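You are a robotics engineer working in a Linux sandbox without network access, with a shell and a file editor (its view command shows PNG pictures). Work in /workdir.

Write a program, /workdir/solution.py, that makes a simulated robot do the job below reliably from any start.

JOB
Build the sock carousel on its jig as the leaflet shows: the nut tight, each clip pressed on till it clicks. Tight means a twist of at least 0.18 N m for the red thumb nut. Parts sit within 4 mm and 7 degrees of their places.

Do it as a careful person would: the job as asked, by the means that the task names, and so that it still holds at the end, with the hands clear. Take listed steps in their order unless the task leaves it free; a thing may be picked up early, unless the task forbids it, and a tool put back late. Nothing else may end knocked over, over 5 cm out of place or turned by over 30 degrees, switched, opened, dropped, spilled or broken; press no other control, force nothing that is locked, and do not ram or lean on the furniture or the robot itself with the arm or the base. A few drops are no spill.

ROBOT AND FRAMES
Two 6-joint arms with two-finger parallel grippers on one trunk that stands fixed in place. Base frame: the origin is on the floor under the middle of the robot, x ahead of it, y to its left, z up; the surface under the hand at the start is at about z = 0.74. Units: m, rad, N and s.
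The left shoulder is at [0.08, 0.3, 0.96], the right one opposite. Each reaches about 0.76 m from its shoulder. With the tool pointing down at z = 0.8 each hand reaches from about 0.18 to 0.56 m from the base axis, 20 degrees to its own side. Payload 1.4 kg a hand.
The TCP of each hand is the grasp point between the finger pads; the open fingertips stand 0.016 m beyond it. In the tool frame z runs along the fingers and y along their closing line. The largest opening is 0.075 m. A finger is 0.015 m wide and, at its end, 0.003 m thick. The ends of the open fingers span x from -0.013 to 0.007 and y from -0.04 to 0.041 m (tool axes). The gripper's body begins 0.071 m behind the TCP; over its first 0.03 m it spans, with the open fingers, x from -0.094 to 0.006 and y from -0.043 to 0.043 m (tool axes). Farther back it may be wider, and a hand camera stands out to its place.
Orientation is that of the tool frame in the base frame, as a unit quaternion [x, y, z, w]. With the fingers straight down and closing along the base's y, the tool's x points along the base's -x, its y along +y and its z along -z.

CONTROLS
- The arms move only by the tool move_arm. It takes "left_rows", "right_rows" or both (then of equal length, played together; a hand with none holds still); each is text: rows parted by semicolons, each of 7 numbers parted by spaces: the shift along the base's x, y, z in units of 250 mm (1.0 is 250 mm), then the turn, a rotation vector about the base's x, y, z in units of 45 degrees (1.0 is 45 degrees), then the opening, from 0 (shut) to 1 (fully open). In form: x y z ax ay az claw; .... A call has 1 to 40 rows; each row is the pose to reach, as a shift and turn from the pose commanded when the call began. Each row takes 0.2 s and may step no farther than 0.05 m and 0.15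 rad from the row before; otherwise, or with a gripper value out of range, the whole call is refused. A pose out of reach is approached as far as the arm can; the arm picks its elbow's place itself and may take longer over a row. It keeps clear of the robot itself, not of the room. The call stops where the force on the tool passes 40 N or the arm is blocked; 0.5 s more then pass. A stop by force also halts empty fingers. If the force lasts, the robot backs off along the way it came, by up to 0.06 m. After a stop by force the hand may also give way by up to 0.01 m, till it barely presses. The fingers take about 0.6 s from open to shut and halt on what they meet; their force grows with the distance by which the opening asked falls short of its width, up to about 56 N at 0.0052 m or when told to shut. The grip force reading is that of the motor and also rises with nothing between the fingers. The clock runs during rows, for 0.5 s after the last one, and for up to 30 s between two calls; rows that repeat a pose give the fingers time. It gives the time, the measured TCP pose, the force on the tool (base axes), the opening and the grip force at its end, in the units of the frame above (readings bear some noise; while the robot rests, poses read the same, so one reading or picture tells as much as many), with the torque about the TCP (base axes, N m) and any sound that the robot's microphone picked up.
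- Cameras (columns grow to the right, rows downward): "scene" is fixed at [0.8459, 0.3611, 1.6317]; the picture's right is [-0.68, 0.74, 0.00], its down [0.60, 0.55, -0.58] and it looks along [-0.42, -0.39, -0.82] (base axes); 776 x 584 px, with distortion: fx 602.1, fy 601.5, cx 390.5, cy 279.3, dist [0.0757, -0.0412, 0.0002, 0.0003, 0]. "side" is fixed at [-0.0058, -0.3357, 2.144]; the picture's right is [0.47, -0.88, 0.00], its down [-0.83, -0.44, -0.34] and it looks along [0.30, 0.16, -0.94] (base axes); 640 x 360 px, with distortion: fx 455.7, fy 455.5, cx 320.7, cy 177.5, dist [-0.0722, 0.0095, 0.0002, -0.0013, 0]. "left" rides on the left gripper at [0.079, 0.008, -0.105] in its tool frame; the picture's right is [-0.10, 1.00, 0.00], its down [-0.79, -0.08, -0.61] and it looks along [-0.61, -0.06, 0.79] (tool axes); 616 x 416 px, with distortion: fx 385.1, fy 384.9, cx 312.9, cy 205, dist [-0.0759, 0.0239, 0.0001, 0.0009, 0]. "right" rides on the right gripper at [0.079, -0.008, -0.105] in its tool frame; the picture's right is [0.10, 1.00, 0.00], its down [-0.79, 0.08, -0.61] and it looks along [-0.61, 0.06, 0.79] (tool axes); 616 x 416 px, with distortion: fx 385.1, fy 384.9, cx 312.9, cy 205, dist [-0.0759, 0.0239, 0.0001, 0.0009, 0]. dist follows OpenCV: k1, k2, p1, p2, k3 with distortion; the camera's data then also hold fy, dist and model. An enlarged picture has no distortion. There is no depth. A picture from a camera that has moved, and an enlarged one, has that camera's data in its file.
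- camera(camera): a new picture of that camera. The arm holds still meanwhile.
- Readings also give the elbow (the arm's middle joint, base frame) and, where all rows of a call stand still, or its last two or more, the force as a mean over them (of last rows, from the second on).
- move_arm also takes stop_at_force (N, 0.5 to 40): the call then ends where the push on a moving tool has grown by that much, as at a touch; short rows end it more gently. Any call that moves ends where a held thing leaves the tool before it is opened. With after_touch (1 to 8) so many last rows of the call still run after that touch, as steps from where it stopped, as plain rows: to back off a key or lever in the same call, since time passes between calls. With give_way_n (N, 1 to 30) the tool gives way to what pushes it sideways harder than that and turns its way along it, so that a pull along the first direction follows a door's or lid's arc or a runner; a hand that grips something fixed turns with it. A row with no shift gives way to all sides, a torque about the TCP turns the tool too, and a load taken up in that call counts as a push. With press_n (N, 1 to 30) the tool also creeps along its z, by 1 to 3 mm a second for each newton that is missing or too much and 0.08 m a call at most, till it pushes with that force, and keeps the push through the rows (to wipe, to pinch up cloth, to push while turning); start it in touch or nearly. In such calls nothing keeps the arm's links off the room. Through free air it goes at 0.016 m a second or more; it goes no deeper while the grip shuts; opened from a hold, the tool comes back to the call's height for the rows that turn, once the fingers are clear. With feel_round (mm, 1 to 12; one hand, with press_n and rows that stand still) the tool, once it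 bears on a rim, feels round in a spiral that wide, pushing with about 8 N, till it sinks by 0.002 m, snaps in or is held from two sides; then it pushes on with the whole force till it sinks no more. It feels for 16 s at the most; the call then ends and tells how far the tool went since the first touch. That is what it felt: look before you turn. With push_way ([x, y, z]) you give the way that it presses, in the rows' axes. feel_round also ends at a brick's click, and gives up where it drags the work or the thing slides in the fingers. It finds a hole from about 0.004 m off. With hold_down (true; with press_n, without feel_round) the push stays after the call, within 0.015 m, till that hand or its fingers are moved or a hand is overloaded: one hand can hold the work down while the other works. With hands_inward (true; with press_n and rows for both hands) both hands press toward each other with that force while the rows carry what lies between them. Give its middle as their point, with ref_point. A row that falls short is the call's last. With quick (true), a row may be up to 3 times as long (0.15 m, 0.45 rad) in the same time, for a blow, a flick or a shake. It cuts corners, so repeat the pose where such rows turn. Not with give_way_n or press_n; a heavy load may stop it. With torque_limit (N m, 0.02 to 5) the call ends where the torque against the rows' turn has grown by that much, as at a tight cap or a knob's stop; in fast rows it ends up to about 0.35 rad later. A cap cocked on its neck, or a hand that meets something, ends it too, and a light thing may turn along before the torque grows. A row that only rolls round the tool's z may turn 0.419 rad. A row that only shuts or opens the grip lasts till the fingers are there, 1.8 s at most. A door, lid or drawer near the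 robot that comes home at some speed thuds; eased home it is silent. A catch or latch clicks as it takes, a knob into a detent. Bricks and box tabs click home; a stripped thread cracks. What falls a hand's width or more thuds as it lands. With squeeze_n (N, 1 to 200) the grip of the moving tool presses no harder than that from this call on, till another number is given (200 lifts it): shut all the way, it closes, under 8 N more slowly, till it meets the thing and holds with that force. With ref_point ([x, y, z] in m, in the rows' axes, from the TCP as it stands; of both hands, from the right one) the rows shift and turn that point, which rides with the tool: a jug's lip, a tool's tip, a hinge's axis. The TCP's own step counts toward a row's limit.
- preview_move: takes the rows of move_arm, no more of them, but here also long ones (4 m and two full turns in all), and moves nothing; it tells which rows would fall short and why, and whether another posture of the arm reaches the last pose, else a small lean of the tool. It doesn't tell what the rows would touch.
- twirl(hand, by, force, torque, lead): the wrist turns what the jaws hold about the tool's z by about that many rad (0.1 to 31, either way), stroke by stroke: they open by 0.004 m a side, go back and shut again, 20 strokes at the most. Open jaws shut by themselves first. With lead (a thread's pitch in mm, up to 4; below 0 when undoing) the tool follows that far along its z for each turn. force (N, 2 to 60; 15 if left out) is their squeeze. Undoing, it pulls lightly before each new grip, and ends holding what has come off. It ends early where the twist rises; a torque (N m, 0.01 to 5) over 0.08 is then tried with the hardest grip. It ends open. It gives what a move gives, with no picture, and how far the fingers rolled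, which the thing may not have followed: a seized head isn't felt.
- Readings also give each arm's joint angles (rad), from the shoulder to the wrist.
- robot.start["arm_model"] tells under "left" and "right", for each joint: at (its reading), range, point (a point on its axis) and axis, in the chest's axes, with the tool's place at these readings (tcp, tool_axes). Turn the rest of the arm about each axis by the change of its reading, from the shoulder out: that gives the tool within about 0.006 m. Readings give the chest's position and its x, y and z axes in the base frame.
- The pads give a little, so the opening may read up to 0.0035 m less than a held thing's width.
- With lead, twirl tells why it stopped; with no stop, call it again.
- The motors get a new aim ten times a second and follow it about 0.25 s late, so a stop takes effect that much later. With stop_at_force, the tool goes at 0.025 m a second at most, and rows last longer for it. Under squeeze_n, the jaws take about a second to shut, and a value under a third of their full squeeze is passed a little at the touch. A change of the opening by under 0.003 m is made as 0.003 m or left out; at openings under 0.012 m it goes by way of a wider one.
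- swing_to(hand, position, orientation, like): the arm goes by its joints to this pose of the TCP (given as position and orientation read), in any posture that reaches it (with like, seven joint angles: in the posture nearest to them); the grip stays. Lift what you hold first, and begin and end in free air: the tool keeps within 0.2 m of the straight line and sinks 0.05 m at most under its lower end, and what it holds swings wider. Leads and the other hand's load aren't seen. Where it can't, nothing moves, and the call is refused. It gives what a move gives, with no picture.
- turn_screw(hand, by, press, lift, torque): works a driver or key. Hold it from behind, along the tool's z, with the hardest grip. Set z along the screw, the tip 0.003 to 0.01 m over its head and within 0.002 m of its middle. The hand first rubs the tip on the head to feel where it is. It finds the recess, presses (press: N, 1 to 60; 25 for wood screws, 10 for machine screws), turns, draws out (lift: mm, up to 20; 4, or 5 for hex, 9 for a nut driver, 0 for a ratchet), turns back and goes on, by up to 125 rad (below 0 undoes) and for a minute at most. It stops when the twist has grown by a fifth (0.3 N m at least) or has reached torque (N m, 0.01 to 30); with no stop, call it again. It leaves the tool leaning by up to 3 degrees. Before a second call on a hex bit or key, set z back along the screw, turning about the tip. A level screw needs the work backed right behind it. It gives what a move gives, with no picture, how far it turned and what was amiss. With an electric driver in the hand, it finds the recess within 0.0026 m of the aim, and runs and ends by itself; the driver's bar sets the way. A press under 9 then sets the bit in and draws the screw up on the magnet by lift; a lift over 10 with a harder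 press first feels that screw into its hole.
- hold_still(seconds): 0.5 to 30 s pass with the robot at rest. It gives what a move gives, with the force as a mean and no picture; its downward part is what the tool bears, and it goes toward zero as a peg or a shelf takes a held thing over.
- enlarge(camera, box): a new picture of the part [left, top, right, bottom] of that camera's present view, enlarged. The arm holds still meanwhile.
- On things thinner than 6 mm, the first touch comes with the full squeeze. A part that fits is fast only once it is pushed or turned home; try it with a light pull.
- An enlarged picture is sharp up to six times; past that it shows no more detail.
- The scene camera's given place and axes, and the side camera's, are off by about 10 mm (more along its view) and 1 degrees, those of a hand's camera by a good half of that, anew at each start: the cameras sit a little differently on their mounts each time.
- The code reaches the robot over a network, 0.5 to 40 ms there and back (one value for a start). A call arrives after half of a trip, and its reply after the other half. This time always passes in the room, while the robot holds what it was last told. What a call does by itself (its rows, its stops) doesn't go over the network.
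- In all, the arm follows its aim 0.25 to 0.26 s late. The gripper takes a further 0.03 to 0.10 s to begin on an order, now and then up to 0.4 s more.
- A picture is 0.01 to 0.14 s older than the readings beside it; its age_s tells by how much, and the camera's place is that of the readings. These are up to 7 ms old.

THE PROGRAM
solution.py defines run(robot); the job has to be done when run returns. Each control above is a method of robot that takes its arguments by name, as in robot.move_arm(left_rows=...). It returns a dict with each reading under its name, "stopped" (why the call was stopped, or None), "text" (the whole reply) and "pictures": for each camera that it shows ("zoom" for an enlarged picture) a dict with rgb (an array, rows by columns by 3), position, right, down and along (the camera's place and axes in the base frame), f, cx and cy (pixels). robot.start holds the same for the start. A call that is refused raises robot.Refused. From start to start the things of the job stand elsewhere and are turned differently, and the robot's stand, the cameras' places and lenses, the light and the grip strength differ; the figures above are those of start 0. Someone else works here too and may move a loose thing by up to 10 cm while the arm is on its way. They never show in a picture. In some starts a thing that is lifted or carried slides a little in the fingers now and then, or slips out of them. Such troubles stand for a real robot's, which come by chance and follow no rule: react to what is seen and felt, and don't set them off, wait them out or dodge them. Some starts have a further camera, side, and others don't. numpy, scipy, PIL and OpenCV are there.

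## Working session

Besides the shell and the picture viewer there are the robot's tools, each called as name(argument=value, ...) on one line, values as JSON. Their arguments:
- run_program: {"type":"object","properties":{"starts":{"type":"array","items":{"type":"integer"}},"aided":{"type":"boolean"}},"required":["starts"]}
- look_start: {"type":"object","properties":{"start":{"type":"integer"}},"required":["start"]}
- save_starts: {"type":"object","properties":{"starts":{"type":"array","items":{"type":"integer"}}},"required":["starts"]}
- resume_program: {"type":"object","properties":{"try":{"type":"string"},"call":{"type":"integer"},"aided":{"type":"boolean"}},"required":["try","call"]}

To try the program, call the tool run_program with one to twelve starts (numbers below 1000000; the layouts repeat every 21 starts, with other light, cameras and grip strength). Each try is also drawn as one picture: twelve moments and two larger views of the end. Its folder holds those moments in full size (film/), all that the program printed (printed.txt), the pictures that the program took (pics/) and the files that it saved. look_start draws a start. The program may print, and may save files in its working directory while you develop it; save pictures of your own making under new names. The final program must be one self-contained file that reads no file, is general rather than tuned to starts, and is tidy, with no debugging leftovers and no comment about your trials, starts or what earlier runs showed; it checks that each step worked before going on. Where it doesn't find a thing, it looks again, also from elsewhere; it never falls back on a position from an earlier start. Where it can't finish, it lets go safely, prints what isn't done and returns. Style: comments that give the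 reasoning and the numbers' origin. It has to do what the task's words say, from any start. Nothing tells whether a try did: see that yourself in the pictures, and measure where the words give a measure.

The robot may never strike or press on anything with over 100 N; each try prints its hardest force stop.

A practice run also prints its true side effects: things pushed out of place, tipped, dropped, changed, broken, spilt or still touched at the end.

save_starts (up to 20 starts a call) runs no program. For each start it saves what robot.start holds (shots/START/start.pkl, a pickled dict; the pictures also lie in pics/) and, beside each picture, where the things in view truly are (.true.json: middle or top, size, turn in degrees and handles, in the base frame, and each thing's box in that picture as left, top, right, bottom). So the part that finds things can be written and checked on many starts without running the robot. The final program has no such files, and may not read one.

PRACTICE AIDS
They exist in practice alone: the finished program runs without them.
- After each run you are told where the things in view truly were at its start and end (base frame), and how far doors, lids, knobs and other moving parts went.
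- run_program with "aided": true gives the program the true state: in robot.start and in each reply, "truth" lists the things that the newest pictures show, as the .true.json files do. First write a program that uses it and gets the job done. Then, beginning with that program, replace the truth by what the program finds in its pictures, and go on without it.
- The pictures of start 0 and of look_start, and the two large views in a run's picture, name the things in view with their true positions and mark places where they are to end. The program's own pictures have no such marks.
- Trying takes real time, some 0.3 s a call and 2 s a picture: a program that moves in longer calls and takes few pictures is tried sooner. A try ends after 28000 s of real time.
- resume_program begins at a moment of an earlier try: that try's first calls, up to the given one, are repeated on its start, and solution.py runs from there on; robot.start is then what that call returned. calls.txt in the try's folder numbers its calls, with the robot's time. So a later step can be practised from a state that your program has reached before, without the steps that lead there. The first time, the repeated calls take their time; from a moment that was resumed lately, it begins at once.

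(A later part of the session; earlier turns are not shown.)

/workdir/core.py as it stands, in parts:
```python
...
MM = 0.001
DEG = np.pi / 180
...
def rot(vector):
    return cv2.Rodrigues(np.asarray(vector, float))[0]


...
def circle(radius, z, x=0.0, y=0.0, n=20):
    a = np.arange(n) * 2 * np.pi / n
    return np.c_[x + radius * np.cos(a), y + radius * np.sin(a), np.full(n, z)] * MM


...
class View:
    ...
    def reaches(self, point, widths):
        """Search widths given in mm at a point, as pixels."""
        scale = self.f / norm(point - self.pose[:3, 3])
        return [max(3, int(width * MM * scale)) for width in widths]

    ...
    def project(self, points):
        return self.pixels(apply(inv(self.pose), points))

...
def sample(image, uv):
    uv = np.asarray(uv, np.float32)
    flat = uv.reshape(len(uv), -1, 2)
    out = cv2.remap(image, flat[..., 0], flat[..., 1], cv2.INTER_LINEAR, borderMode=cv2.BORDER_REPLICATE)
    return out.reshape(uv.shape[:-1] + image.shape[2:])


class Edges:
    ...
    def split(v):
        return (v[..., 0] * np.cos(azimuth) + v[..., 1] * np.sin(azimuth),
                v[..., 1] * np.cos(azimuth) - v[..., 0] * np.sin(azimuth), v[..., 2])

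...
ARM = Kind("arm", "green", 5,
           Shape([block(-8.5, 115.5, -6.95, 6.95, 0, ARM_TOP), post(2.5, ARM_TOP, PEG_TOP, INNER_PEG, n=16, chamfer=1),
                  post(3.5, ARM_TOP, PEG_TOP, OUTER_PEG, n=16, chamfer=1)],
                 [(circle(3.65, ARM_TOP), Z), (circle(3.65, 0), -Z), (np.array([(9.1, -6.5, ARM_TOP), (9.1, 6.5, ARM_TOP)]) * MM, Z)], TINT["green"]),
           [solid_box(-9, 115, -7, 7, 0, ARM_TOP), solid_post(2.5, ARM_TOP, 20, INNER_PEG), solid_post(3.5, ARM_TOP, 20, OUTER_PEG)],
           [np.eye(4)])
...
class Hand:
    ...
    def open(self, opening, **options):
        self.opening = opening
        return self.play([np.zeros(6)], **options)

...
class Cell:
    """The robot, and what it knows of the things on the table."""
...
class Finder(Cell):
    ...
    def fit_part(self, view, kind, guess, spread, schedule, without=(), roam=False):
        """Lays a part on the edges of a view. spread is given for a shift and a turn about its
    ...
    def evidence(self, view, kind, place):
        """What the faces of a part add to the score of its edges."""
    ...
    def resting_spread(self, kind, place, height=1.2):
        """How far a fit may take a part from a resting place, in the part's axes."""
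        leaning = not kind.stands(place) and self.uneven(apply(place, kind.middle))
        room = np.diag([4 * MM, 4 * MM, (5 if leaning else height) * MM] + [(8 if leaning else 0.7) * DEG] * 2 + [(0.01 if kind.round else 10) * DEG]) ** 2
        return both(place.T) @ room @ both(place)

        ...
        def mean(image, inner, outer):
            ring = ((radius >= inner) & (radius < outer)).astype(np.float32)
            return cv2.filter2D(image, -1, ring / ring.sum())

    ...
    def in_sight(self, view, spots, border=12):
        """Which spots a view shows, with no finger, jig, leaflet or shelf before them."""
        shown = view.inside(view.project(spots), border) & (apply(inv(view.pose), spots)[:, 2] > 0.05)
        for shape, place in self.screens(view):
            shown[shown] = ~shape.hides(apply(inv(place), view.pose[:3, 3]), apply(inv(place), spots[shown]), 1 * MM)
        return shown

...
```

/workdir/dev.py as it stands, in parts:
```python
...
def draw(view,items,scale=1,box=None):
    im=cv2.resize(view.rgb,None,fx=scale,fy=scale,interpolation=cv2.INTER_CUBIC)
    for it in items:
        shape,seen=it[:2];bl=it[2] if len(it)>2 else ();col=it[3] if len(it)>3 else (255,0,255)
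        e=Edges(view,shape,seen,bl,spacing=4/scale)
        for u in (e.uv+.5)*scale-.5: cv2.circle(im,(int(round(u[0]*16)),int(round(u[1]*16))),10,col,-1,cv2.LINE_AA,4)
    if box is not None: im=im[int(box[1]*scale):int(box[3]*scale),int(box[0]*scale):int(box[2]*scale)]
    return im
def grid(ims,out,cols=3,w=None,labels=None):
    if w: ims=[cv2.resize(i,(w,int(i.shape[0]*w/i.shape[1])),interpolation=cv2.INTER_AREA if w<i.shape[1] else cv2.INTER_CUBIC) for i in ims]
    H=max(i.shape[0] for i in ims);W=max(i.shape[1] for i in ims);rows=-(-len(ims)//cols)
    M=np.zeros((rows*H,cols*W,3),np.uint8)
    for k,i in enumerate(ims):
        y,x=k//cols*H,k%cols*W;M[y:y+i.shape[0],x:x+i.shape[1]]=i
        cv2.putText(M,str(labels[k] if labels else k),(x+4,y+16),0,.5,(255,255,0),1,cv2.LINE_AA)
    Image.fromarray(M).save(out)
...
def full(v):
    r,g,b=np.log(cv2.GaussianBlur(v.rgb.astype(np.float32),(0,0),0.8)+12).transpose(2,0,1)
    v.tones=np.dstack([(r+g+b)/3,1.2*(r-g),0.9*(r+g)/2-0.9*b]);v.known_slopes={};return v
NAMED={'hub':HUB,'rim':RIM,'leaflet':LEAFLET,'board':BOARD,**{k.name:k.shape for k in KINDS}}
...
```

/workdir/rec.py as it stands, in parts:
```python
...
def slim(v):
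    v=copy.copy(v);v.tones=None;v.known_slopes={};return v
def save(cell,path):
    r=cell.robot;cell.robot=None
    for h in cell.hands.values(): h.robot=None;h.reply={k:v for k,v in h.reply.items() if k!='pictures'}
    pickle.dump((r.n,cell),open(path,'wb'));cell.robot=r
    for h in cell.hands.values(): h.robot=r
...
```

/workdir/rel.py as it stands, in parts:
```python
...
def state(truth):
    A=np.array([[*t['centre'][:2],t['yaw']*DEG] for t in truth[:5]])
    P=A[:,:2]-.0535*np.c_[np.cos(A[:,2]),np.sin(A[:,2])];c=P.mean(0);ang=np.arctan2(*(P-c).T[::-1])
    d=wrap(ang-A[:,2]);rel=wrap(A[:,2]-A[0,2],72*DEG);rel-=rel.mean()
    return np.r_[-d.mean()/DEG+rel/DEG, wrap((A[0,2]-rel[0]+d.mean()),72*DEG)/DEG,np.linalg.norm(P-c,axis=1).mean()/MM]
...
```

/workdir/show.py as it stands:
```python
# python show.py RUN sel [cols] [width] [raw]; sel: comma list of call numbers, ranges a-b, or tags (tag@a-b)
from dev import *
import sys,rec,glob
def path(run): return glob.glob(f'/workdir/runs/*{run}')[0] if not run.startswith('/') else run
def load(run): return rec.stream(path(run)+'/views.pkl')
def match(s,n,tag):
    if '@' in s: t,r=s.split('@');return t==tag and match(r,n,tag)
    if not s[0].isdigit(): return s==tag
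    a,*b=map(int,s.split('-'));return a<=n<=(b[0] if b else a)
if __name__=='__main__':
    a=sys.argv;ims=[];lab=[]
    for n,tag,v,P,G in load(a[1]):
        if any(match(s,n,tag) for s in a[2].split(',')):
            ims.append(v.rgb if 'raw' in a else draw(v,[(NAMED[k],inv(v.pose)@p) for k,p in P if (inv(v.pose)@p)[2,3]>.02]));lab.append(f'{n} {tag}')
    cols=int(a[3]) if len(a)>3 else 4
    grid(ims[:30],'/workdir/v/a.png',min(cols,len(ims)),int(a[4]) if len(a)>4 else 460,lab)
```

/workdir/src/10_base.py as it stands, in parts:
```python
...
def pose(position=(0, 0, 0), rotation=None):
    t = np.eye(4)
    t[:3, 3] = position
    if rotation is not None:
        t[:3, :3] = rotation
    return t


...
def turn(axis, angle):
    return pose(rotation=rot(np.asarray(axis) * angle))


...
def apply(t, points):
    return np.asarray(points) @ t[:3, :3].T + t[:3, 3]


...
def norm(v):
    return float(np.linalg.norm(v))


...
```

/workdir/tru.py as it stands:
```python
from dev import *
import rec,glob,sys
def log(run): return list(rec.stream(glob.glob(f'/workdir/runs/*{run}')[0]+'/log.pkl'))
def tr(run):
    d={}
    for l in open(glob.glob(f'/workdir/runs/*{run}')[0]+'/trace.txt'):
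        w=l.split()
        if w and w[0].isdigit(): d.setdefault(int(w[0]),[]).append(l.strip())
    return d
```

```bash
cd /workdir && sed -n 40,92p runs/027_start29/trace.txt | cut -c1-170 | awk '!/ tap / || NR%4==0'; echo;  sed -n 15,46p runs/027_start30/trace.txt | cut -c1-170; echo; sed -n 205,213p runs/027_start30/trace.txt | cut -c1-170; echo; sed -n 192,204p runs/027_start26/trace.txt | cut -c1-170
```

```text
108 more [-0.1 -1. ] -2.749 2.9
110 more [ 0.  -0.9] -2.897 2.7
114 held 0.73 0.73 [ 0.1 -0.  -0.1  0.   0.4 -0.1] 13.0 -0.1
114 target 0.34 535 [ 0.1 -0.7 -0.1] [0. 0.]
116 tap [ 0.  -0.2] [-1.1  2. ] 0.989 2.3
118 more [0.3 1.7] -2.691 3.9
120 more [-0.   1.9] -2.719 4.1
122 more [-0.8  0.9] -2.996 3.8
124 more [0.2 0.1] -2.848 4.0
126 more [-0.8 -0.1] -2.947 5.4
128 more [-0.3 -0.1] -3.008 5.8
132 tap [1.  0.5] [ 0.7 -0.5] -2.666 3.5
136 held 0.68 0.68 [ 0.1 -0.  -0.  -0.   0.  -0.1] 13.0 -0.1
136 target 0.27 497 [-0.1 -1.3 -0.2] [0. 0.]
138 more [0.8 3.4] 1.362 1.5
140 more [0.4 3.3] -0.02 0.2
141 more [0.6 3.3] -2.765 3.8
142 more [1.1 3.4] -3.067 4.4
144 more [1.  2.8] -2.897 1.2
146 more [1.6 1. ] -3.388 2.3
148 more [1.5 0.7] -3.509 3.5
150 tap [0.  0.2] [-0.4  0.8] -3.436 0.9
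151 more [-0.3  0.8] -3.648 2.4
153 more [-0.7  0.9] -3.682 3.2
154 tap [0.2 0. ] [-0.6  0.7] -3.333 0.5
155 more [-0.4  0.6] -3.556 2.3
157 more [0.1 0.5] -3.825 3.2
158 tap [ 0.2 -0.2] [ 1.3 -0.6] -3.047 0.4
159 more [ 1.4 -0.6] -3.342 2.1
161 TROUBLE the arm doesn't go on
161 step arm sim 237 wall 447 cpu 23
162   ! stopped in row 3 (right hand): the force on the tool changed by as much as was asked; the commanded pose now lies on the row's line, as far along as the tool got 

86 seen [5, 1, 1, 5, 5]
86 seen [5, 1, 1, 5, 5]
86 seen [5, 1, 1, 5, 5]
86 seen [5, 1, 1, 5, 5]
86 seen [5, 1, 1, 5, 5]
86 plan arm True 0.116 right [-12.   0.   0.] [20.4 -0.  18. ] 0.03 [274.3 168.2 749.7] [435.1   0.5 820. ]
90 seen [5, 1, 1, 5, 5]
91 pin [76. 84.] 0.717 1.0 [278.5 164.4 753. ] 0.062
91 plan arm True 0.216 left [-18.   0.   0.] [19.4 -0.  18.2] 0.03 [278.5 164.4 753. ] [420.5 -19.5 820. ]
95 seen [5, 1, 1, 5, 5]
96 pin [47. 68.] 1.0 1.0 [273.1 169.5 751. ] 0.325
96 plan arm True 0.162 right [-12.   0.   0.] [20.4  0.  18. ] 0.03 [273.1 169.5 751. ] [435.1   0.5 820. ]
100 seen [5, 1, 1, 5, 5]
101 pin [70. 77.] 0.733 1.0 [278.8 163.9 753.4] 0.089
101 plan arm True 0.172 left [-18.   0.   0.] [19.4  0.  18.2] 0.03 [278.8 163.9 753.4] [420.5 -19.5 820. ]
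105 seen [5, 1, 1, 5, 5]
106 pin [45. 66.] 1.0 1.0 [273.  169.7 751.5] 0.352
106 plan arm True 0.22 right [-12.   0.   0.] [20.4  0.  18. ] 0.03 [273.  169.7 751.5] [435.1   0.5 820. ]
110 seen [5, 1, 1, 5, 5]
111 pin [69. 78.] 0.717 1.0 [278.2 164.6 754.2] -0.499
111 plan arm True 0.141 left [-18.   0.   0.] [19.4 -0.  18.2] 0.03 [278.2 164.6 754.2] [420.5 -19.5 820. ]
115 seen [5, 1, 1, 5, 5]
116 pin [41. 62.] 1.0 1.0 [273.1 169.7 751.3] 0.327
116 plan arm True 0.295 right [-12.   0.   0.] [20.4  0.  18. ] 0.03 [273.1 169.7 751.3] [435.1   0.5 820. ]
120 seen [5, 1, 1, 5, 5]
121 pin [63. 71.] 0.717 1.0 [278.2 165.  754.3] -0.476
121 plan arm True 0.128 left [-18.   0.   0.] [19.4  0.  18.2] 0.03 [278.2 165.  754.3] [420.5 -19.5 820. ]
125 seen [5, 1, 1, 5, 5]
126 pin [30. 57.] 1.0 1.0 [272.9 170.  752. ] 0.767
126 TROUBLE a arm couldn't be fetched
126 step arm sim 252 wall 399 cpu 33
126 plan arm True 0.125 right [-12.   0.   0.] [20.4  0.  18. ] 0.03 [272.9 170.  752. ] [435.1   0.5 820. ]

365 more [-0.4 -0.6] -16.746 -1.2
366 more [ 0.  -0.9] -19.152 1.1
368 step thumb nut sim 610 wall 1056 cpu 69
368 plan thumb nut True 0.052 left [0. 0. 0.] [ 0.1  0.5 22. ] 0.044 [389.2 299.6 747.7] [414.1   0.5 853. ]
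370 seen [0, 0, 1, 5, 5]
371 pin [68.] 1.0 1.0 [389.4 298.7 748.6] 0.228
374 take [ 0.2 -0.4 -0.1 -1.5  2.8  1.4] 0.025 58.9 [0.8 1.1 1.3]
376 TROUBLE the left arm can't reach a pose
376 step thumb nut sim 620 wall 1076 cpu 69

437   ! None snap
437 push [ 0.5 -2.2 -3.  -0.6 -0.4 -0.3] [-1.6  2.7 12.4] 10.9 snap
441 after [47.3 11.8] [-4.2  0.3 -2.7  0.3  1.7 -1.3] (np.float64(1.0), np.float32(0.98333335))
441 step yellow clip sim 746 wall 1487 cpu 67
441 plan yellow clip False 0.34 right [24.  0.  0.] [-12.4   0.   37.7] 0.028 [ 273.  -234.9  758.4] [399.4 160.3 820. ]
444 seen [0, 0, 0, 3, 5]
445 pin [74. 40. 60. 30.] 1.0 0.931 [ 272.6 -234.   759.5] -7.45
447   ! stopped in row 2 (right hand): the force on the tool passed its limit at 40 N (the readings are from after the stop); the commanded pose is now the measured one N
447 TROUBLE the arm was stopped: stopped in row 2 (right hand): the force on the tool passed its limit at 40 N (the readings are from after the stop); the commanded pose 
447 step yellow clip sim 757 wall 1508 cpu 70
447 plan yellow clip False 0.65 right [-24.   0.   0.] [-13.1   0.   36.8] 0.028 [ 272.6 -234.   759.5] [363.5 -49.7 820. ]
450 seen [0, 0, 0, 3, 5]
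451 pin [57. 26. 37. 16.] 1.0 1.0 [ 272.9 -227.9  758. ] -0.92
```

```bash
cd /workdir && cat > ms.py <<'E'
# python ms.py cols width [raw] RUN:sel RUN:sel ...
from show import *
a=sys.argv;ims=[];lab=[]
for spec in a[3:]:
    if spec=='raw': continue
    r,sel=spec.split(':')
    for n,tag,v,P,G in load(r):
        if any(match(s,n,tag) for s in sel.split(',')):
            ims.append(v.rgb if 'raw' in a else draw(v,[(NAMED[k],inv(v.pose)@p) for k,p in P if (inv(v.pose)@p)[2,3]>.02]));lab.append(f'{r[-2:]} {n} {tag}')
grid(ims[:30],'/workdir/v/a.png',min(int(a[1]),len(ims)),int(a[2]),lab)
E
python ms.py 4 480 027_start21:99,held@108 027_start30:pin@91-96 027_start28:pin@80-100,held@116 027_start29:pin@80-97,held@114
```

```text
(no output)
```

View /workdir/v/a.png

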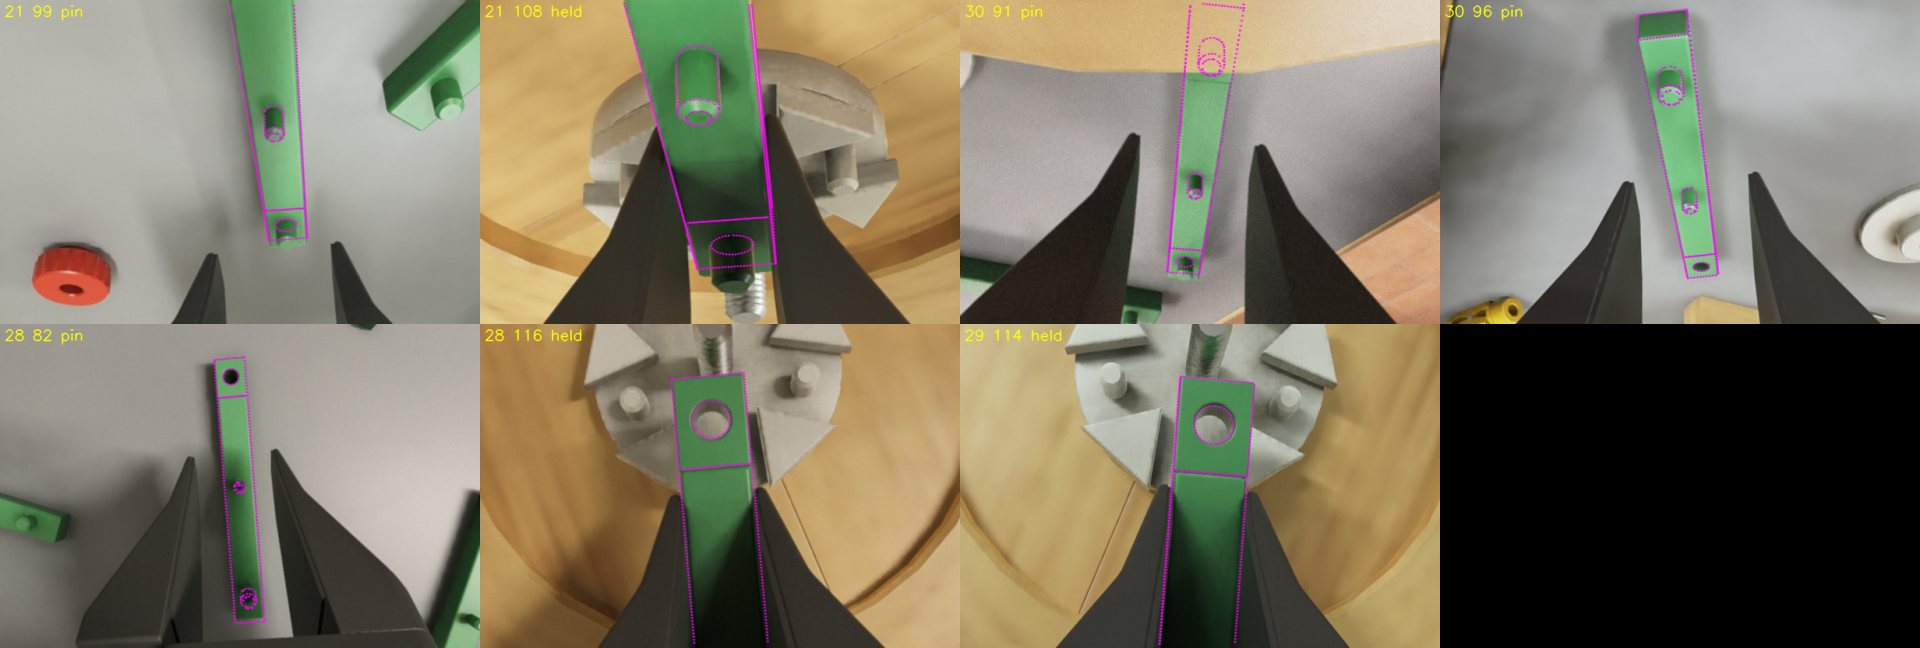

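```bash
cd /workdir && grep -n "target\|plan\| arm \|fixed" runs/027_start28/trace.txt | head -24 | cut -c1-150; grep -n "target\|plan\| arm \|fixed" runs/027_start29/trace.txt | head -16 | cut -c1-150; python ms.py 4 480 027_start28:target@80-145,target@170-200 027_start29:target@80-140,target@162-190
```

```text
1:0 step arm sim 0 wall 0 cpu 1
2:78 fixed 0.823 [464.9 -99.9 820. ] [ -20.8 -290.9]
18:78 plan arm True 0.272 left [36.  0.  0.] [28.3  0.  16.7] 0.03 [454.8 229.7 750.5] [471.4 -80.  820. ]
23:91 target 0.49 527 [ 0.6  0.  -0. ] [0. 0.]
46:116 target 0.35 506 [-0.5 -0.2  0.1] [0. 0.]
70:142 target 0.34 507 [ 0.  -0.5  0.1] [0. 0.]
94:166 TROUBLE the arm doesn't go on
95:166 step arm sim 234 wall 439 cpu 20
99:174 plan arm True 0.013 right [-12.   0.   0.] [20.4  0.  18. ] 0.03 [488.9 -31.8 831.5] [471.4 -80.  820. ]
102:177 plan arm True 0.631 right [-18.   0.   0.] [24.6  0.  18.2] 0.03 [488.9 -33.4 831. ] [ 448.  -112.3  820. ]
105:180 plan arm True 0.013 right [-12.   0.   0.] [20.4 -0.  18. ] 0.03 [490.1 -31.3 830.1] [471.4 -80.  820. ]
108:183 plan arm True 0.718 right [-18.   0.   0.] [24.6  0.  18.2] 0.03 [487.6 -33.5 830.2] [ 448.  -112.3  820. ]
113:195 target 0.44 359 [-0.3 -0.1 -0.4] [0.  0.1]
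129:213 target 0.57 422 [ 0.8 -0.5  0.3] [0. 0.]
143:229 target 0.45 424 [ 0.8 -1.6 -0.5] [0. 0.]
156:242 TROUBLE the arm doesn't go on
157:242 step arm sim 327 wall 627 cpu 30
160:249 plan arm True 0.382 right [-30.   0.   0.] [17.4  0.  18. ] 0.03 [338.3 268.8 749.5] [485.9 -99.9 820. ]
165:261 target 0.36 693 [ 0.2 -0.7  0.2] [0. 0.]
173:273 target 0.82 225 [ 0.4 -0.3 -0.1] [0.1 0.1]
174:273 arm 0.496 0.983 [ 0.5 -1.8 -0.5]
175:273 step arm sim 366 wall 698 cpu 32
176:273 plan arm True 0.605 right [6. 0. 0.] [20.5  0.  17.4] 0.03 [ 340. -560.  750.] [ 448.  -112.3  820. ]
179:277 plan arm True 0.013 right [-12.   0.   0.] [20.4 -0.  18. ] 0.03 [ 342.5 -564.4  749.9] [471.4 -80.  820. ]
1:0 step arm sim 0 wall 0 cpu 1
2:75 fixed 0.658 [ 416.7 -151.   820. ] [ -21.3 -289.3]
15:75 plan arm True 0.378 right [36.  0.  0.] [28.3  0.  16.7] 0.03 [403.6  25.7 750.3] [ 423.1 -171.   820. ]
20:87 target 0.62 564 [-0.2  0.6  0.1] [0. 0.]
45:114 target 0.34 535 [ 0.1 -0.7 -0.1] [0. 0.]
65:136 target 0.27 497 [-0.1 -1.3 -0.2] [0. 0.]
90:161 TROUBLE the arm doesn't go on
91:161 step arm sim 237 wall 447 cpu 23
95:167 plan arm True 0.0 right [0. 0. 0.] [22.5  0.  17. ] 0.03 [ 438.4 -224.3  830.2] [ 423.1 -171.   820. ]
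100:178 target 0.24 504 [ 0.6 -1.2  0.6] [0. 0.]
103:184 target 0.73 150 [0.1 0.5 0.1] [0.1 0.2]
104:184 arm 0.346 0.981 [ 0.1 -1.5 -0.4]
105:184 step arm sim 262 wall 498 cpu 27
106:184 plan arm True 0.789 left [-24.   0.   0.] [25.6  0.  18.2] 0.03 [500.5 251.8 748.9] [ 399.8 -138.5  820. ]
111:197 target 0.42 493 [-0.7 -0.4 -0.5] [0. 0.]
114:203 target 0.75 234 [-1.3  0.3 -0.7] [0.1 0.1]
```

View /workdir/v/a.png

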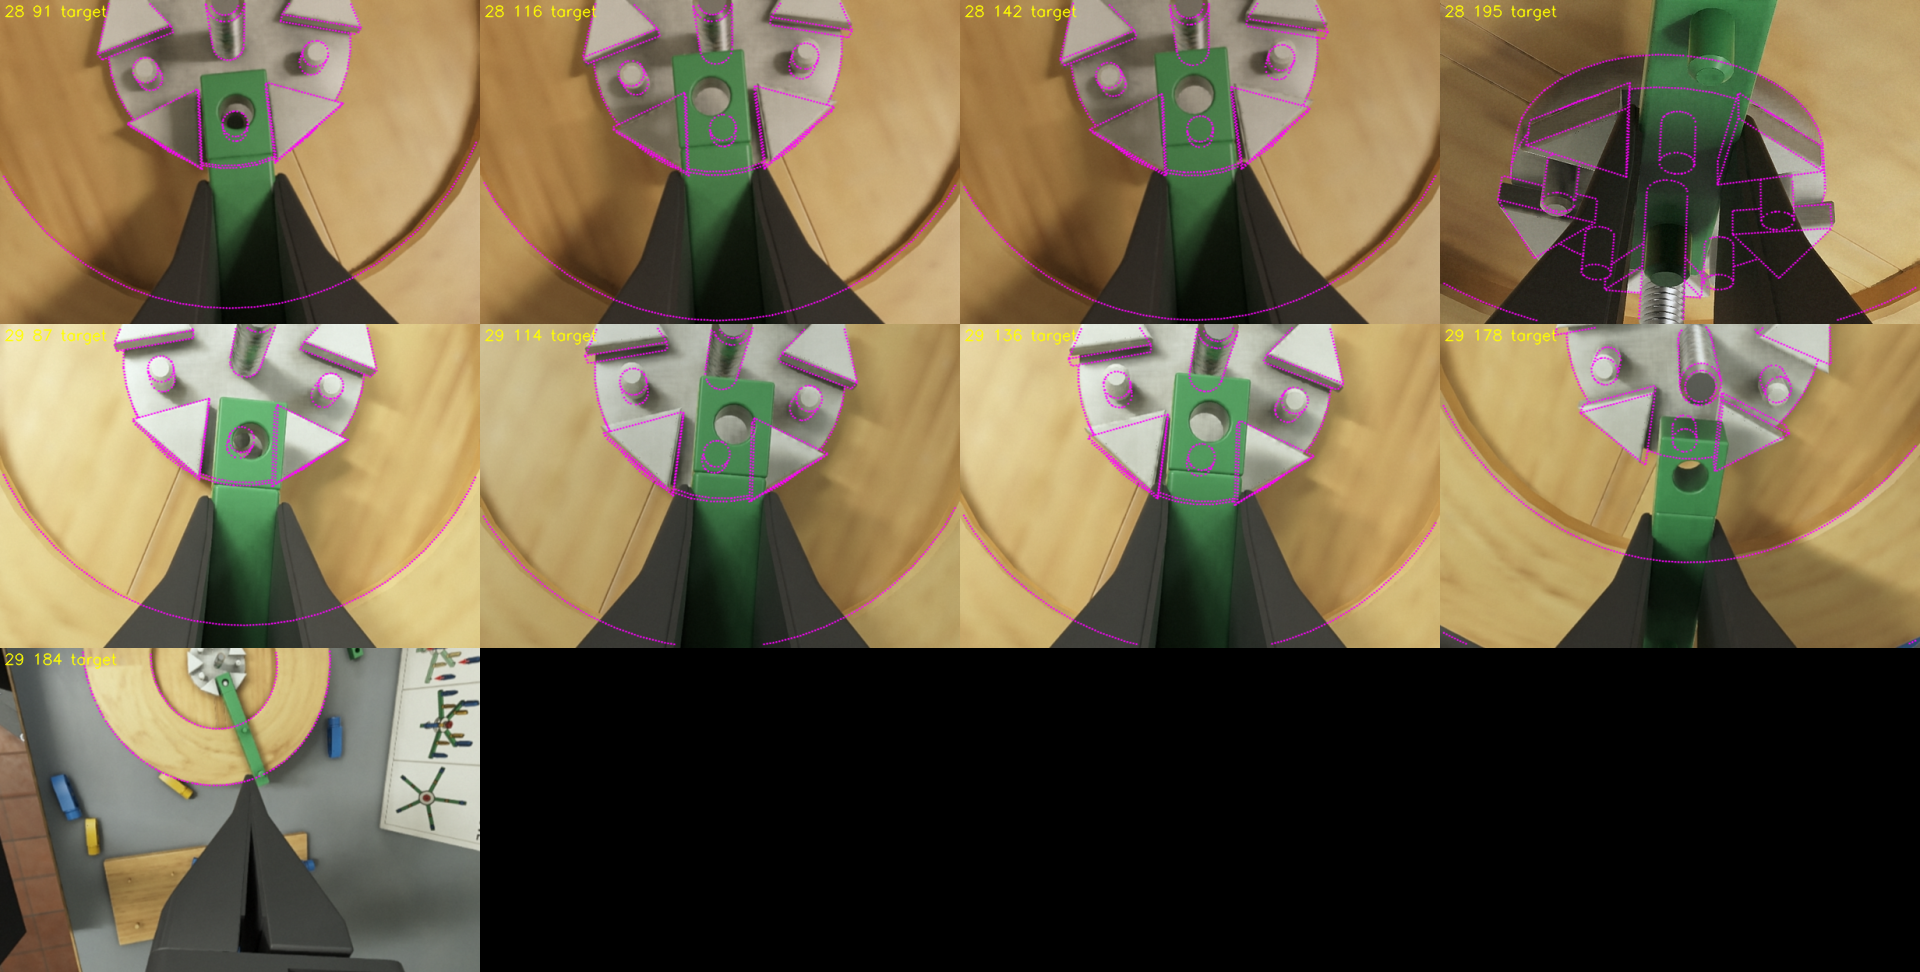

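```bash
cd /workdir && cat > q3.py <<'E'
from tru import *
for run,a,b,c in (('027_start29',87,112,(0.44,-0.22)),('027_start28',91,114,(0.49,-0.03))):
    L=log(run);T=tr(run)
    for n,name,kw,out in L[a:b]:
        t=min(out['truth'][:5],key=lambda t:norm(np.array(t['centre'][:2])-c))
        print(n,t['centre'],t['yaw'],t['tilt'],t['foot_top_z'],[x[len(str(n)):60] for x in T.get(n,[])])
E
python q3.py
```

```text
88 [0.435, -0.219, 0.837] -72.0 4 [0.823, 0.851] [' tap [0. 0.] [-2.   1.6] 1.154 0.7']
89 [0.435, -0.217, 0.836] -72.0 4 [0.822, 0.851] [' more [-1.9  3.4] 1.097 4.0']
90 [0.436, -0.219, 0.837] -72.0 4 [0.823, 0.851] [' tap [ 0.  -0.2] [-0.4  2.2] 1.592 1.5']
91 [0.435, -0.22, 0.837] -72.0 4 [0.823, 0.851] [' tap [ 0.  -0.2] [-1.8  1.4] 1.553 1.1']
92 [0.434, -0.22, 0.836] -72.0 4 [0.822, 0.851] [' more [-1.9  1.7] 0.915 2.4']
93 [0.434, -0.221, 0.837] -72.0 4 [0.822, 0.851] [' tap [ 0.  -0.2] [-2.4  0.4] 1.438 0.7']
94 [0.434, -0.22, 0.836] -72.0 5 [0.821, 0.851] [' more [-2.3  0.7] 0.773 2.3']
95 [0.435, -0.221, 0.836] -72.0 4 [0.822, 0.851] [' tap [ 0.  -0.2] [-2.1  0.2] 1.43 1.3']
96 [0.435, -0.221, 0.836] -72.0 5 [0.821, 0.851] [' more [-1.7  0.7] 0.679 3.3']
97 [0.438, -0.222, 0.836] -72.0 4 [0.822, 0.85] [' tap [ 0.  -0.2] [ 0.9 -0.1] 1.267 1.1']
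98 [0.438, -0.221, 0.835] -72.0 4 [0.82, 0.85] [' more [1.3 0.5] 0.097 2.0']
99 [0.439, -0.222, 0.834] -72.0 4 [0.819, 0.848] [' tap [-0.2 -0.2] [ 2.  -0.1] -1.181 0.2']
100 [0.439, -0.222, 0.833] -72.0 4 [0.819, 0.847] [' more [ 2.4 -0.1] -1.98 4.3']
101 [0.438, -0.222, 0.833] -72.0 4 [0.819, 0.847] [' tap [-0.2 -0.2] [ 0.8 -0.7] -2.021 1.2']
102 [0.438, -0.222, 0.833] -72.0 4 [0.819, 0.847] [' more [ 1.  -0.9] -2.263 3.3']
103 [0.437, -0.222, 0.833] -72.0 4 [0.819, 0.847] [' tap [-0.2  0. ] [ 0.4 -1.1] -2.203 1.8']
104 [0.437, -0.222, 0.833] -72.0 4 [0.819, 0.847] [' more [ 0.4 -1. ] -2.598 2.7']
105 [0.437, -0.222, 0.833] -72.0 4 [0.819, 0.847] [' tap [-0.2  0. ] [-0.2 -0.9] -2.754 2.9']
106 [0.437, -0.222, 0.833] -72.0 3 [0.819, 0.847] [' more [-0. -1.] -2.822 2.5']
107 [0.436, -0.222, 0.833] -72.0 4 [0.819, 0.847] [' tap [-0.2  0.2] [-0.1 -1. ] -2.639 2.1']
108 [0.436, -0.222, 0.833] -72.0 3 [0.819, 0.847] [' more [-0.1 -1. ] -2.749 2.9']
109 [0.436, -0.222, 0.833] -72.0 4 [0.819, 0.847] [' tap [-0.2  0.2] [-0.3 -0.8] -2.6 1.0']
110 [0.436, -0.222, 0.833] -72.0 3 [0.819, 0.847] [' more [ 0.  -0.9] -2.897 2.7']
111 [0.434, -0.221, 0.844] -72.0 4 [0.83, 0.859] []
112 [0.438, -0.222, 0.857] -72.0 3 [0.844, 0.87] []
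92 [0.488, -0.034, 0.837] 72.0 4 [0.822, 0.851] [' tap [0. 0.] [ 1.  -3.2] 1.389 1.0']
93 [0.489, -0.036, 0.836] 72.0 5 [0.821, 0.851] [' more [ 1.4 -4.5] 1.847 2.5']
94 [0.486, -0.034, 0.836] 72.0 5 [0.821, 0.851] [' tap [0.  0.2] [-1.2 -2.3] 1.569 2.2']
95 [0.487, -0.034, 0.836] 72.0 5 [0.821, 0.851] [' tap [0.  0.2] [ 0.1 -2.7] 1.843 0.8']
96 [0.487, -0.034, 0.836] 72.0 5 [0.82, 0.851] [' more [ 0.  -2.8] 1.163 2.8']
97 [0.485, -0.032, 0.835] 72.0 6 [0.819, 0.851] [' tap [0.  0.2] [-2.3 -1.8] 1.743 3.6']
98 [0.485, -0.032, 0.835] 72.0 5 [0.82, 0.851] [' tap [0.  0.2] [-2.3 -0.8] 1.58 2.4']
99 [0.487, -0.031, 0.835] 72.0 5 [0.82, 0.85] [' tap [0.  0.2] [-0.2 -0.2] 0.966 0.8']
100 [0.487, -0.031, 0.834] 72.0 5 [0.819, 0.85] [' more [ 0.2 -0.5] 0.493 2.4']
101 [0.488, -0.031, 0.834] 72.0 5 [0.819, 0.849] [' tap [0.2 0.5] [0.9 0.1] 0.506 2.4']
102 [0.488, -0.031, 0.834] 72.0 5 [0.819, 0.849] [' more [ 1.1 -0. ] 0.2 2.6']
103 [0.487, -0.029, 0.834] 72.0 5 [0.819, 0.849] [' tap [0.  0.5] [0.3 1.5] -0.004 2.8']
104 [0.488, -0.029, 0.834] 72.0 5 [0.819, 0.849] [' more [0.3 1.4] -0.462 4.5']
105 [0.488, -0.029, 0.834] 72.0 5 [0.819, 0.849] [' tap [-0.2  0.2] [0.7 1.6] -0.411 2.1']
106 [0.488, -0.029, 0.834] 72.0 5 [0.819, 0.849] [' more [0.8 1.5] -0.685 3.5']
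107 [0.488, -0.029, 0.834] 72.0 5 [0.819, 0.849] [' tap [-0.2  0.2] [0.9 1.4] -0.28 1.9']
108 [0.488, -0.029, 0.834] 72.0 5 [0.819, 0.849] [' more [1.1 1.5] -0.52 4.2']
109 [0.487, -0.029, 0.834] 72.0 4 [0.819, 0.848] [' tap [-0.2  0.2] [0.3 1.6] -0.58 3.4']
110 [0.488, -0.029, 0.834] 72.0 4 [0.819, 0.848] [' more [0.6 1.5] -0.713 5.0']
111 [0.486, -0.028, 0.834] 72.0 4 [0.819, 0.848] [' tap [-0.2  0. ] [-1.3  2.2] -1.13 4.2']
112 [0.487, -0.029, 0.834] 72.0 4 [0.819, 0.848] [' more [-0.9  2.1] -0.975 3.3']
113 [0.484, -0.027, 0.842] 72.0 4 [0.828, 0.857] []
114 [0.488, -0.031, 0.856] 72.0 3 [0.843, 0.87] []
```

```bash
cd /workdir
cat > d1.py <<'E'
# dataset: both-ends fits of loose arms in hand views
from tru import *
import show,os,pickle
cv2.setNumThreads(1)
Cell.trace=lambda *a:None
out=[]
for s in map(int,sys.argv[2:]):
    run=f'027_start{s}';L=log(run);p=show.path(run)
    st=sorted(int(f[5:-4]) for f in os.listdir(p) if f.startswith('state'))
    c=rec.state(f'{p}/state{st[1]}.pkl');c.parts=[]
    for h in c.hands.values(): h.held=None
    for n,tag,v,P,G in show.load(run):
        if tag not in('pin','seen') or n>420: continue
        truth=L[n-1][3]['truth'];v=full(v)
        for t in truth[:5]:
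            if t['centre'][2]>0.77 or t['tilt']>3: continue
            T=pose(t['centre'],rot(Z*t['yaw']*DEG))@pose(-ARM.middle)
            mid=apply(T,ARM.middle)
            if norm(mid-v.pose[:3,3])>.6 or c.in_sight(v,apply(T,ARM.body),3).mean()<.3: continue
            sched=v.reaches(mid,(2,1.5,1,.7) if tag=='pin' else (4,2.5,1.2,0))
            fits=[c.fit_part(v,ARM,g,c.resting_spread(ARM,g,2 if tag=='pin' else 1.2),sched,[],True) for g in (T,T@pose(ARM.middle)@turn(Z,np.pi)@pose(-ARM.middle))]
            u=v.project(apply(fits[0][0],ARM.shape.corners));lo=np.maximum(u.min(0)-30,0).astype(int);hi=np.minimum(u.max(0)+30,v.size).astype(int)
            out.append((s,n,tag,rec.slim(v),fits))
pickle.dump(out,open(sys.argv[1],'wb'))
print(len(out))
E
export OMP_NUM_THREADS=1; (python d1.py /tmp/e1.pkl 21 22 23 24 25 26 & python d1.py /tmp/e2.pkl 27 28 29 30 31 32; wait); ls -la /tmp/e?.pkl
cat > d2.py <<'E'
from dev import *
D=pickle.load(open('/tmp/e1.pkl','rb'))+pickle.load(open('/tmp/e2.pkl','rb'))
for tag in('pin','seen'):
    d=np.array([f[0][1]-f[1][1] for s,n,t,v,f in D if t==tag])
    print(tag,len(d),np.percentile(d,[0,2,5,10,25,50,75,90,95,98,100]).round(2),(d<0).mean())
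E
python d2.py
```

```text
236
256
-rw-r--r-- 1 agent agent 115648447 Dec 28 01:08 /tmp/e1.pkl
-rw-r--r-- 1 agent agent 145705831 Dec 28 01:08 /tmp/e2.pkl
pin 121 [-0.13 -0.1  -0.07 -0.05  0.13  0.2   0.25  0.3   0.33  0.35  0.39] 0.1322314049586777
seen 371 [-0.11 -0.08 -0.06  0.06  0.11  0.16  0.23  0.26  0.27  0.29  0.35] 0.07547169811320754
```

```bash
cd /workdir && cat > d3.py <<'E'
from dev import *
D=pickle.load(open('/tmp/e1.pkl','rb'))+pickle.load(open('/tmp/e2.pkl','rb'))
ims=[];lab=[]
for s,n,t,v,f in D:
    d=f[0][1]-f[1][1]
    if d<0.02:
        u=v.project(apply(f[0][0],ARM.shape.corners));m=(u.min(0)+u.max(0))/2;h=np.ptp(u,axis=0).max()/2+8
        M=np.array([[160/h/2*1.5,0,0],[0,160/h/2*1.5,0]]);M[:,2]=120-m*M[0,0]
        im=cv2.warpAffine(v.rgb,M,(240,240),flags=cv2.INTER_CUBIC)
        p=v.project(apply(f[0][0],[0,0,.0112]))*M[0,0]+M[:,2];cv2.circle(im,tuple(int(x) for x in p),14,(255,0,255),1)
        ims.append(im);lab.append(f'{s} {n} {t} {d:.2f}')
print(len(ims));grid(ims[:48],'v/a.png',8,None,lab)
E
python d3.py
```

```text
48
```

View /workdir/v/a.png

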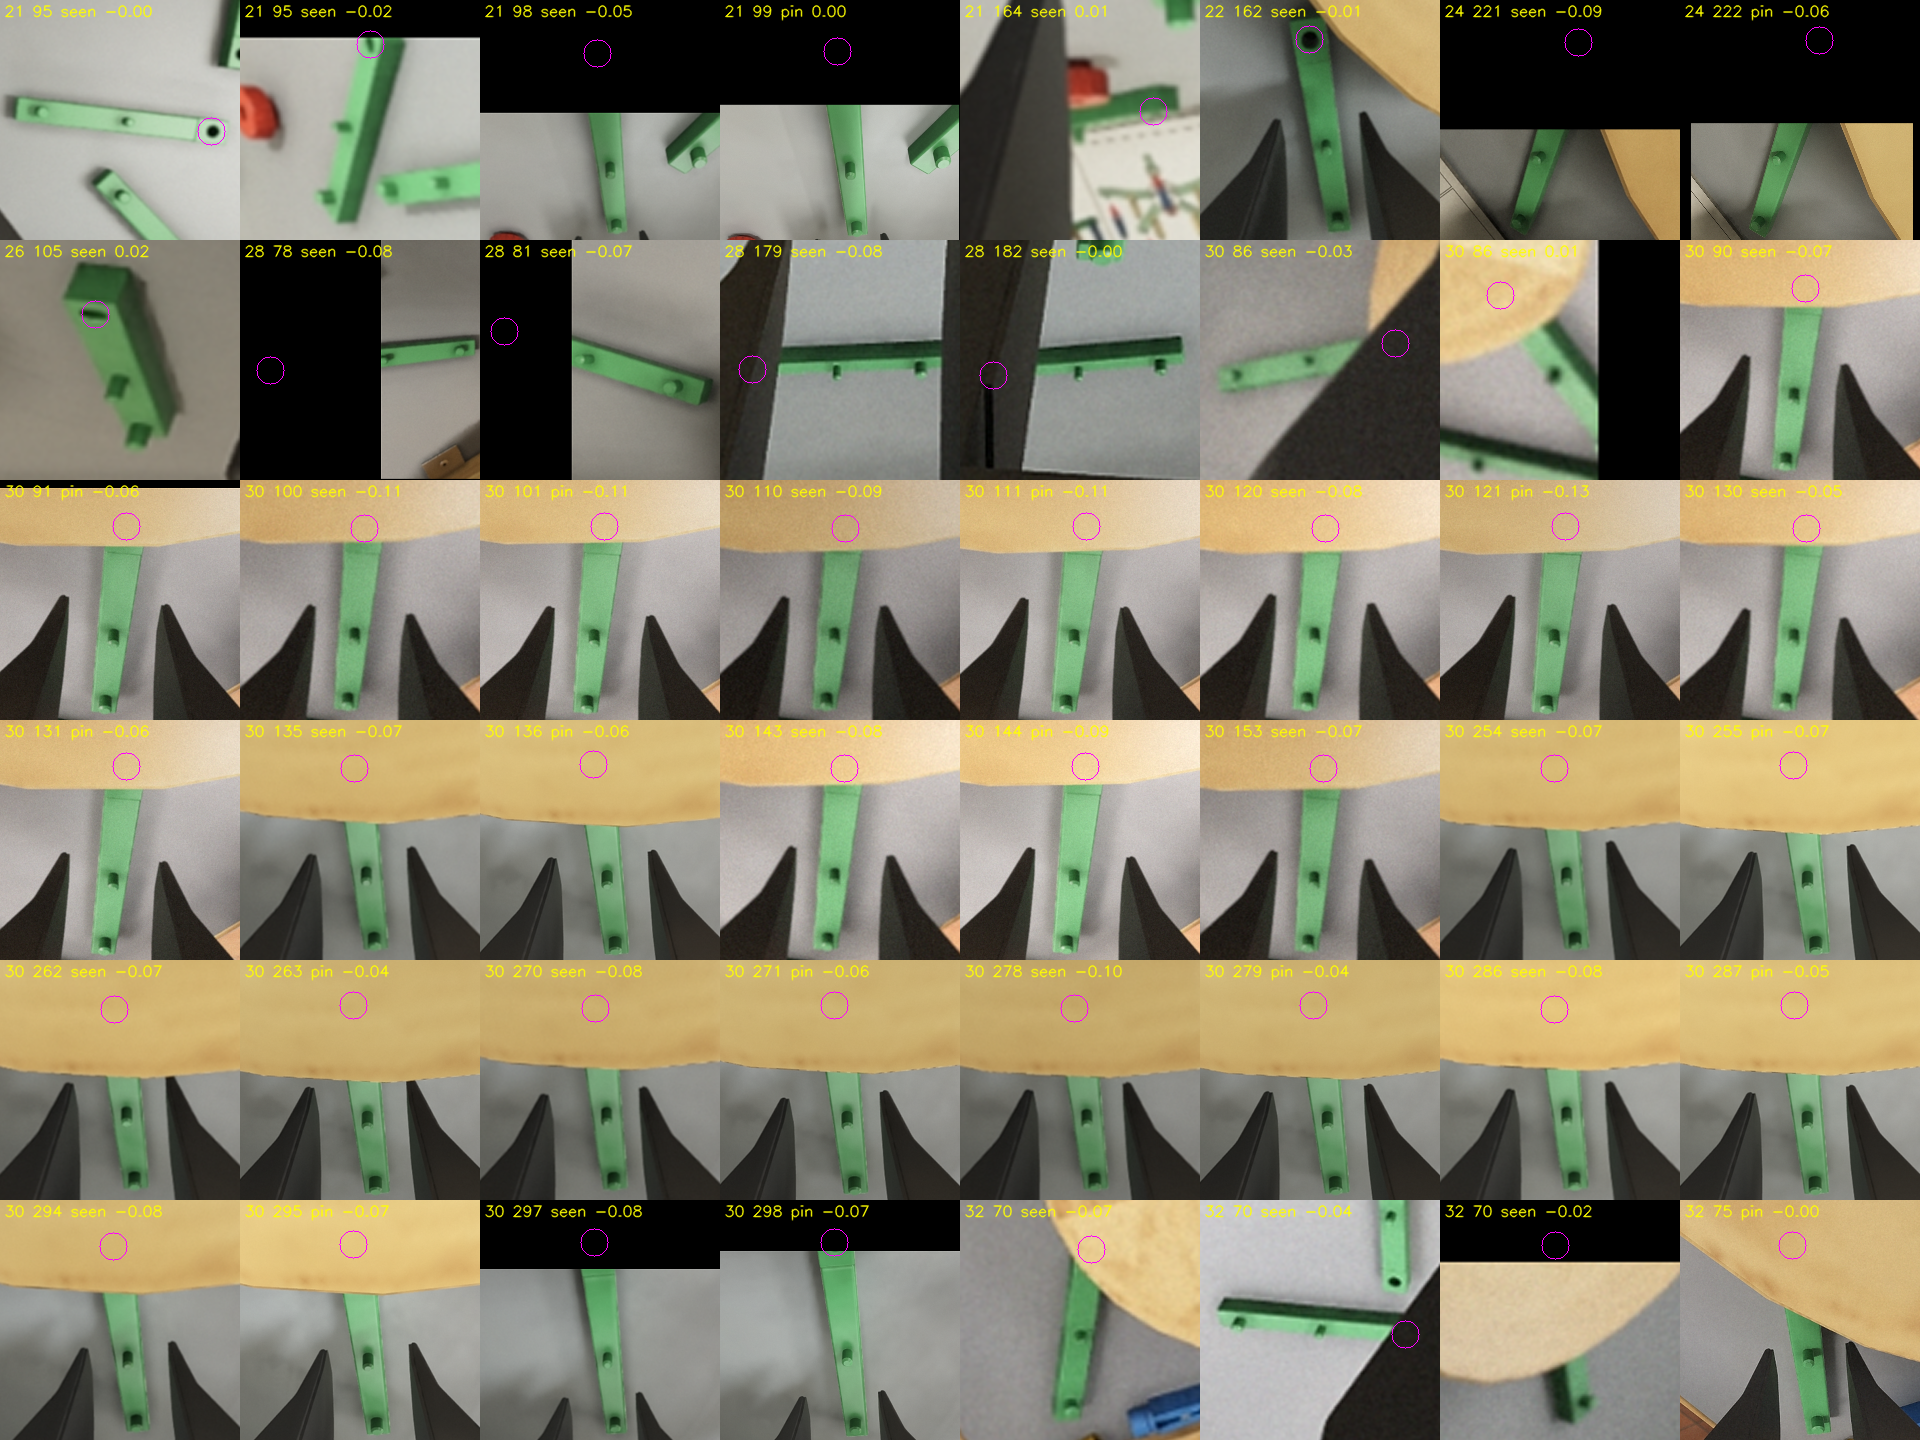

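```bash
cd /workdir && cat > d4.py <<'E'
from dev import *
import rec,show,os
D=pickle.load(open('/tmp/e1.pkl','rb'))+pickle.load(open('/tmp/e2.pkl','rb'))
C={}
R=[]
for s,n,t,v,f in D:
    if s not in C:
        p=show.path(f'027_start{s}');st=sorted(int(x[5:-4]) for x in os.listdir(p) if x.startswith('state'));C[s]=rec.state(f'{p}/state{st[1]}.pkl');C[s].parts=[]
    c=C[s];v=full(v);row=[s,n,t=='pin',v.f/norm(f[0][0][:3,3]-v.pose[:3,3])/1000]
    for pl,sc in f:
        pts=apply(pl,np.array([(0,0,11.2),(6,0,11.2),(-6,0,11.2),(0,5.3,11.2),(0,-5.3,11.2),(14,0,11.2),(20,0,11.2)])*MM)
        seen=c.in_sight(v,pts[:3],2).all()
        l=sample(v.tones,v.project(pts)[:,None])[:,0]
        row+=[seen,sc-c.evidence(v,ARM,pl),l[1:3,0].mean()-l[0,0],l[5:,0].mean()-l[0,0],l[1:5,0].min()-l[0,0]]
    v.tones=None;R.append(row)
R=np.array(R,float);np.save('/tmp/R.npy',R)
P=[0,2,5,10,25,50,75,90,95,98,100]
for pin in(1,0):
  for k,name in((4,'true'),(9,'false')):
    m=(R[:,2]==pin)&(R[:,k]>0)
    for j in(2,3,4): print(pin,name,m.sum(),j,np.percentile(R[m,k+j],P).round(2))
  print('edge diff',np.percentile((R[:,5]-R[:,10])[R[:,2]==pin],P).round(2))
E
python d4.py
```

```text
1 true 95 2 [0.76 0.81 0.87 0.9  0.99 1.19 1.42 1.61 1.87 2.17 2.26]
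1 true 95 3 [0.77 0.86 0.9  0.93 1.03 1.18 1.42 1.65 1.79 2.08 2.21]
1 true 95 4 [0.71 0.73 0.77 0.85 0.96 1.1  1.34 1.56 1.86 2.15 2.24]
1 false 88 2 [-0.46 -0.37 -0.32 -0.23 -0.06  0.13  0.46  0.62  0.69  0.73  1.02]
1 false 88 3 [-0.28 -0.08 -0.05 -0.01  0.07  0.36  0.85  0.97  1.01  1.05  1.09]
1 false 88 4 [-0.98 -0.76 -0.68 -0.48 -0.3  -0.08  0.09  0.46  0.53  0.59  0.91]
edge diff [-0.1  -0.02 -0.01  0.02  0.04  0.07  0.11  0.14  0.15  0.18  0.19]
0 true 279 2 [0.06 0.39 0.69 0.93 1.08 1.3  1.61 1.86 1.98 2.14 2.33]
0 true 279 3 [0.11 0.5  0.73 0.95 1.11 1.33 1.62 1.85 1.98 2.13 2.29]
0 true 279 4 [0.   0.36 0.63 0.86 1.04 1.25 1.54 1.83 1.93 2.1  2.3 ]
0 false 280 2 [-0.47 -0.43 -0.34 -0.29 -0.16  0.03  0.26  0.62  0.76  0.83  1.07]
0 false 280 3 [-0.83 -0.05 -0.04  0.    0.06  0.19  0.49  0.95  1.03  1.11  1.51]
0 false 280 4 [-1.32 -0.92 -0.77 -0.64 -0.41 -0.15  0.07  0.35  0.57  0.74  0.96]
edge diff [-0.08 -0.01 -0.    0.01  0.02  0.05  0.07  0.1   0.12  0.15  0.19]
```

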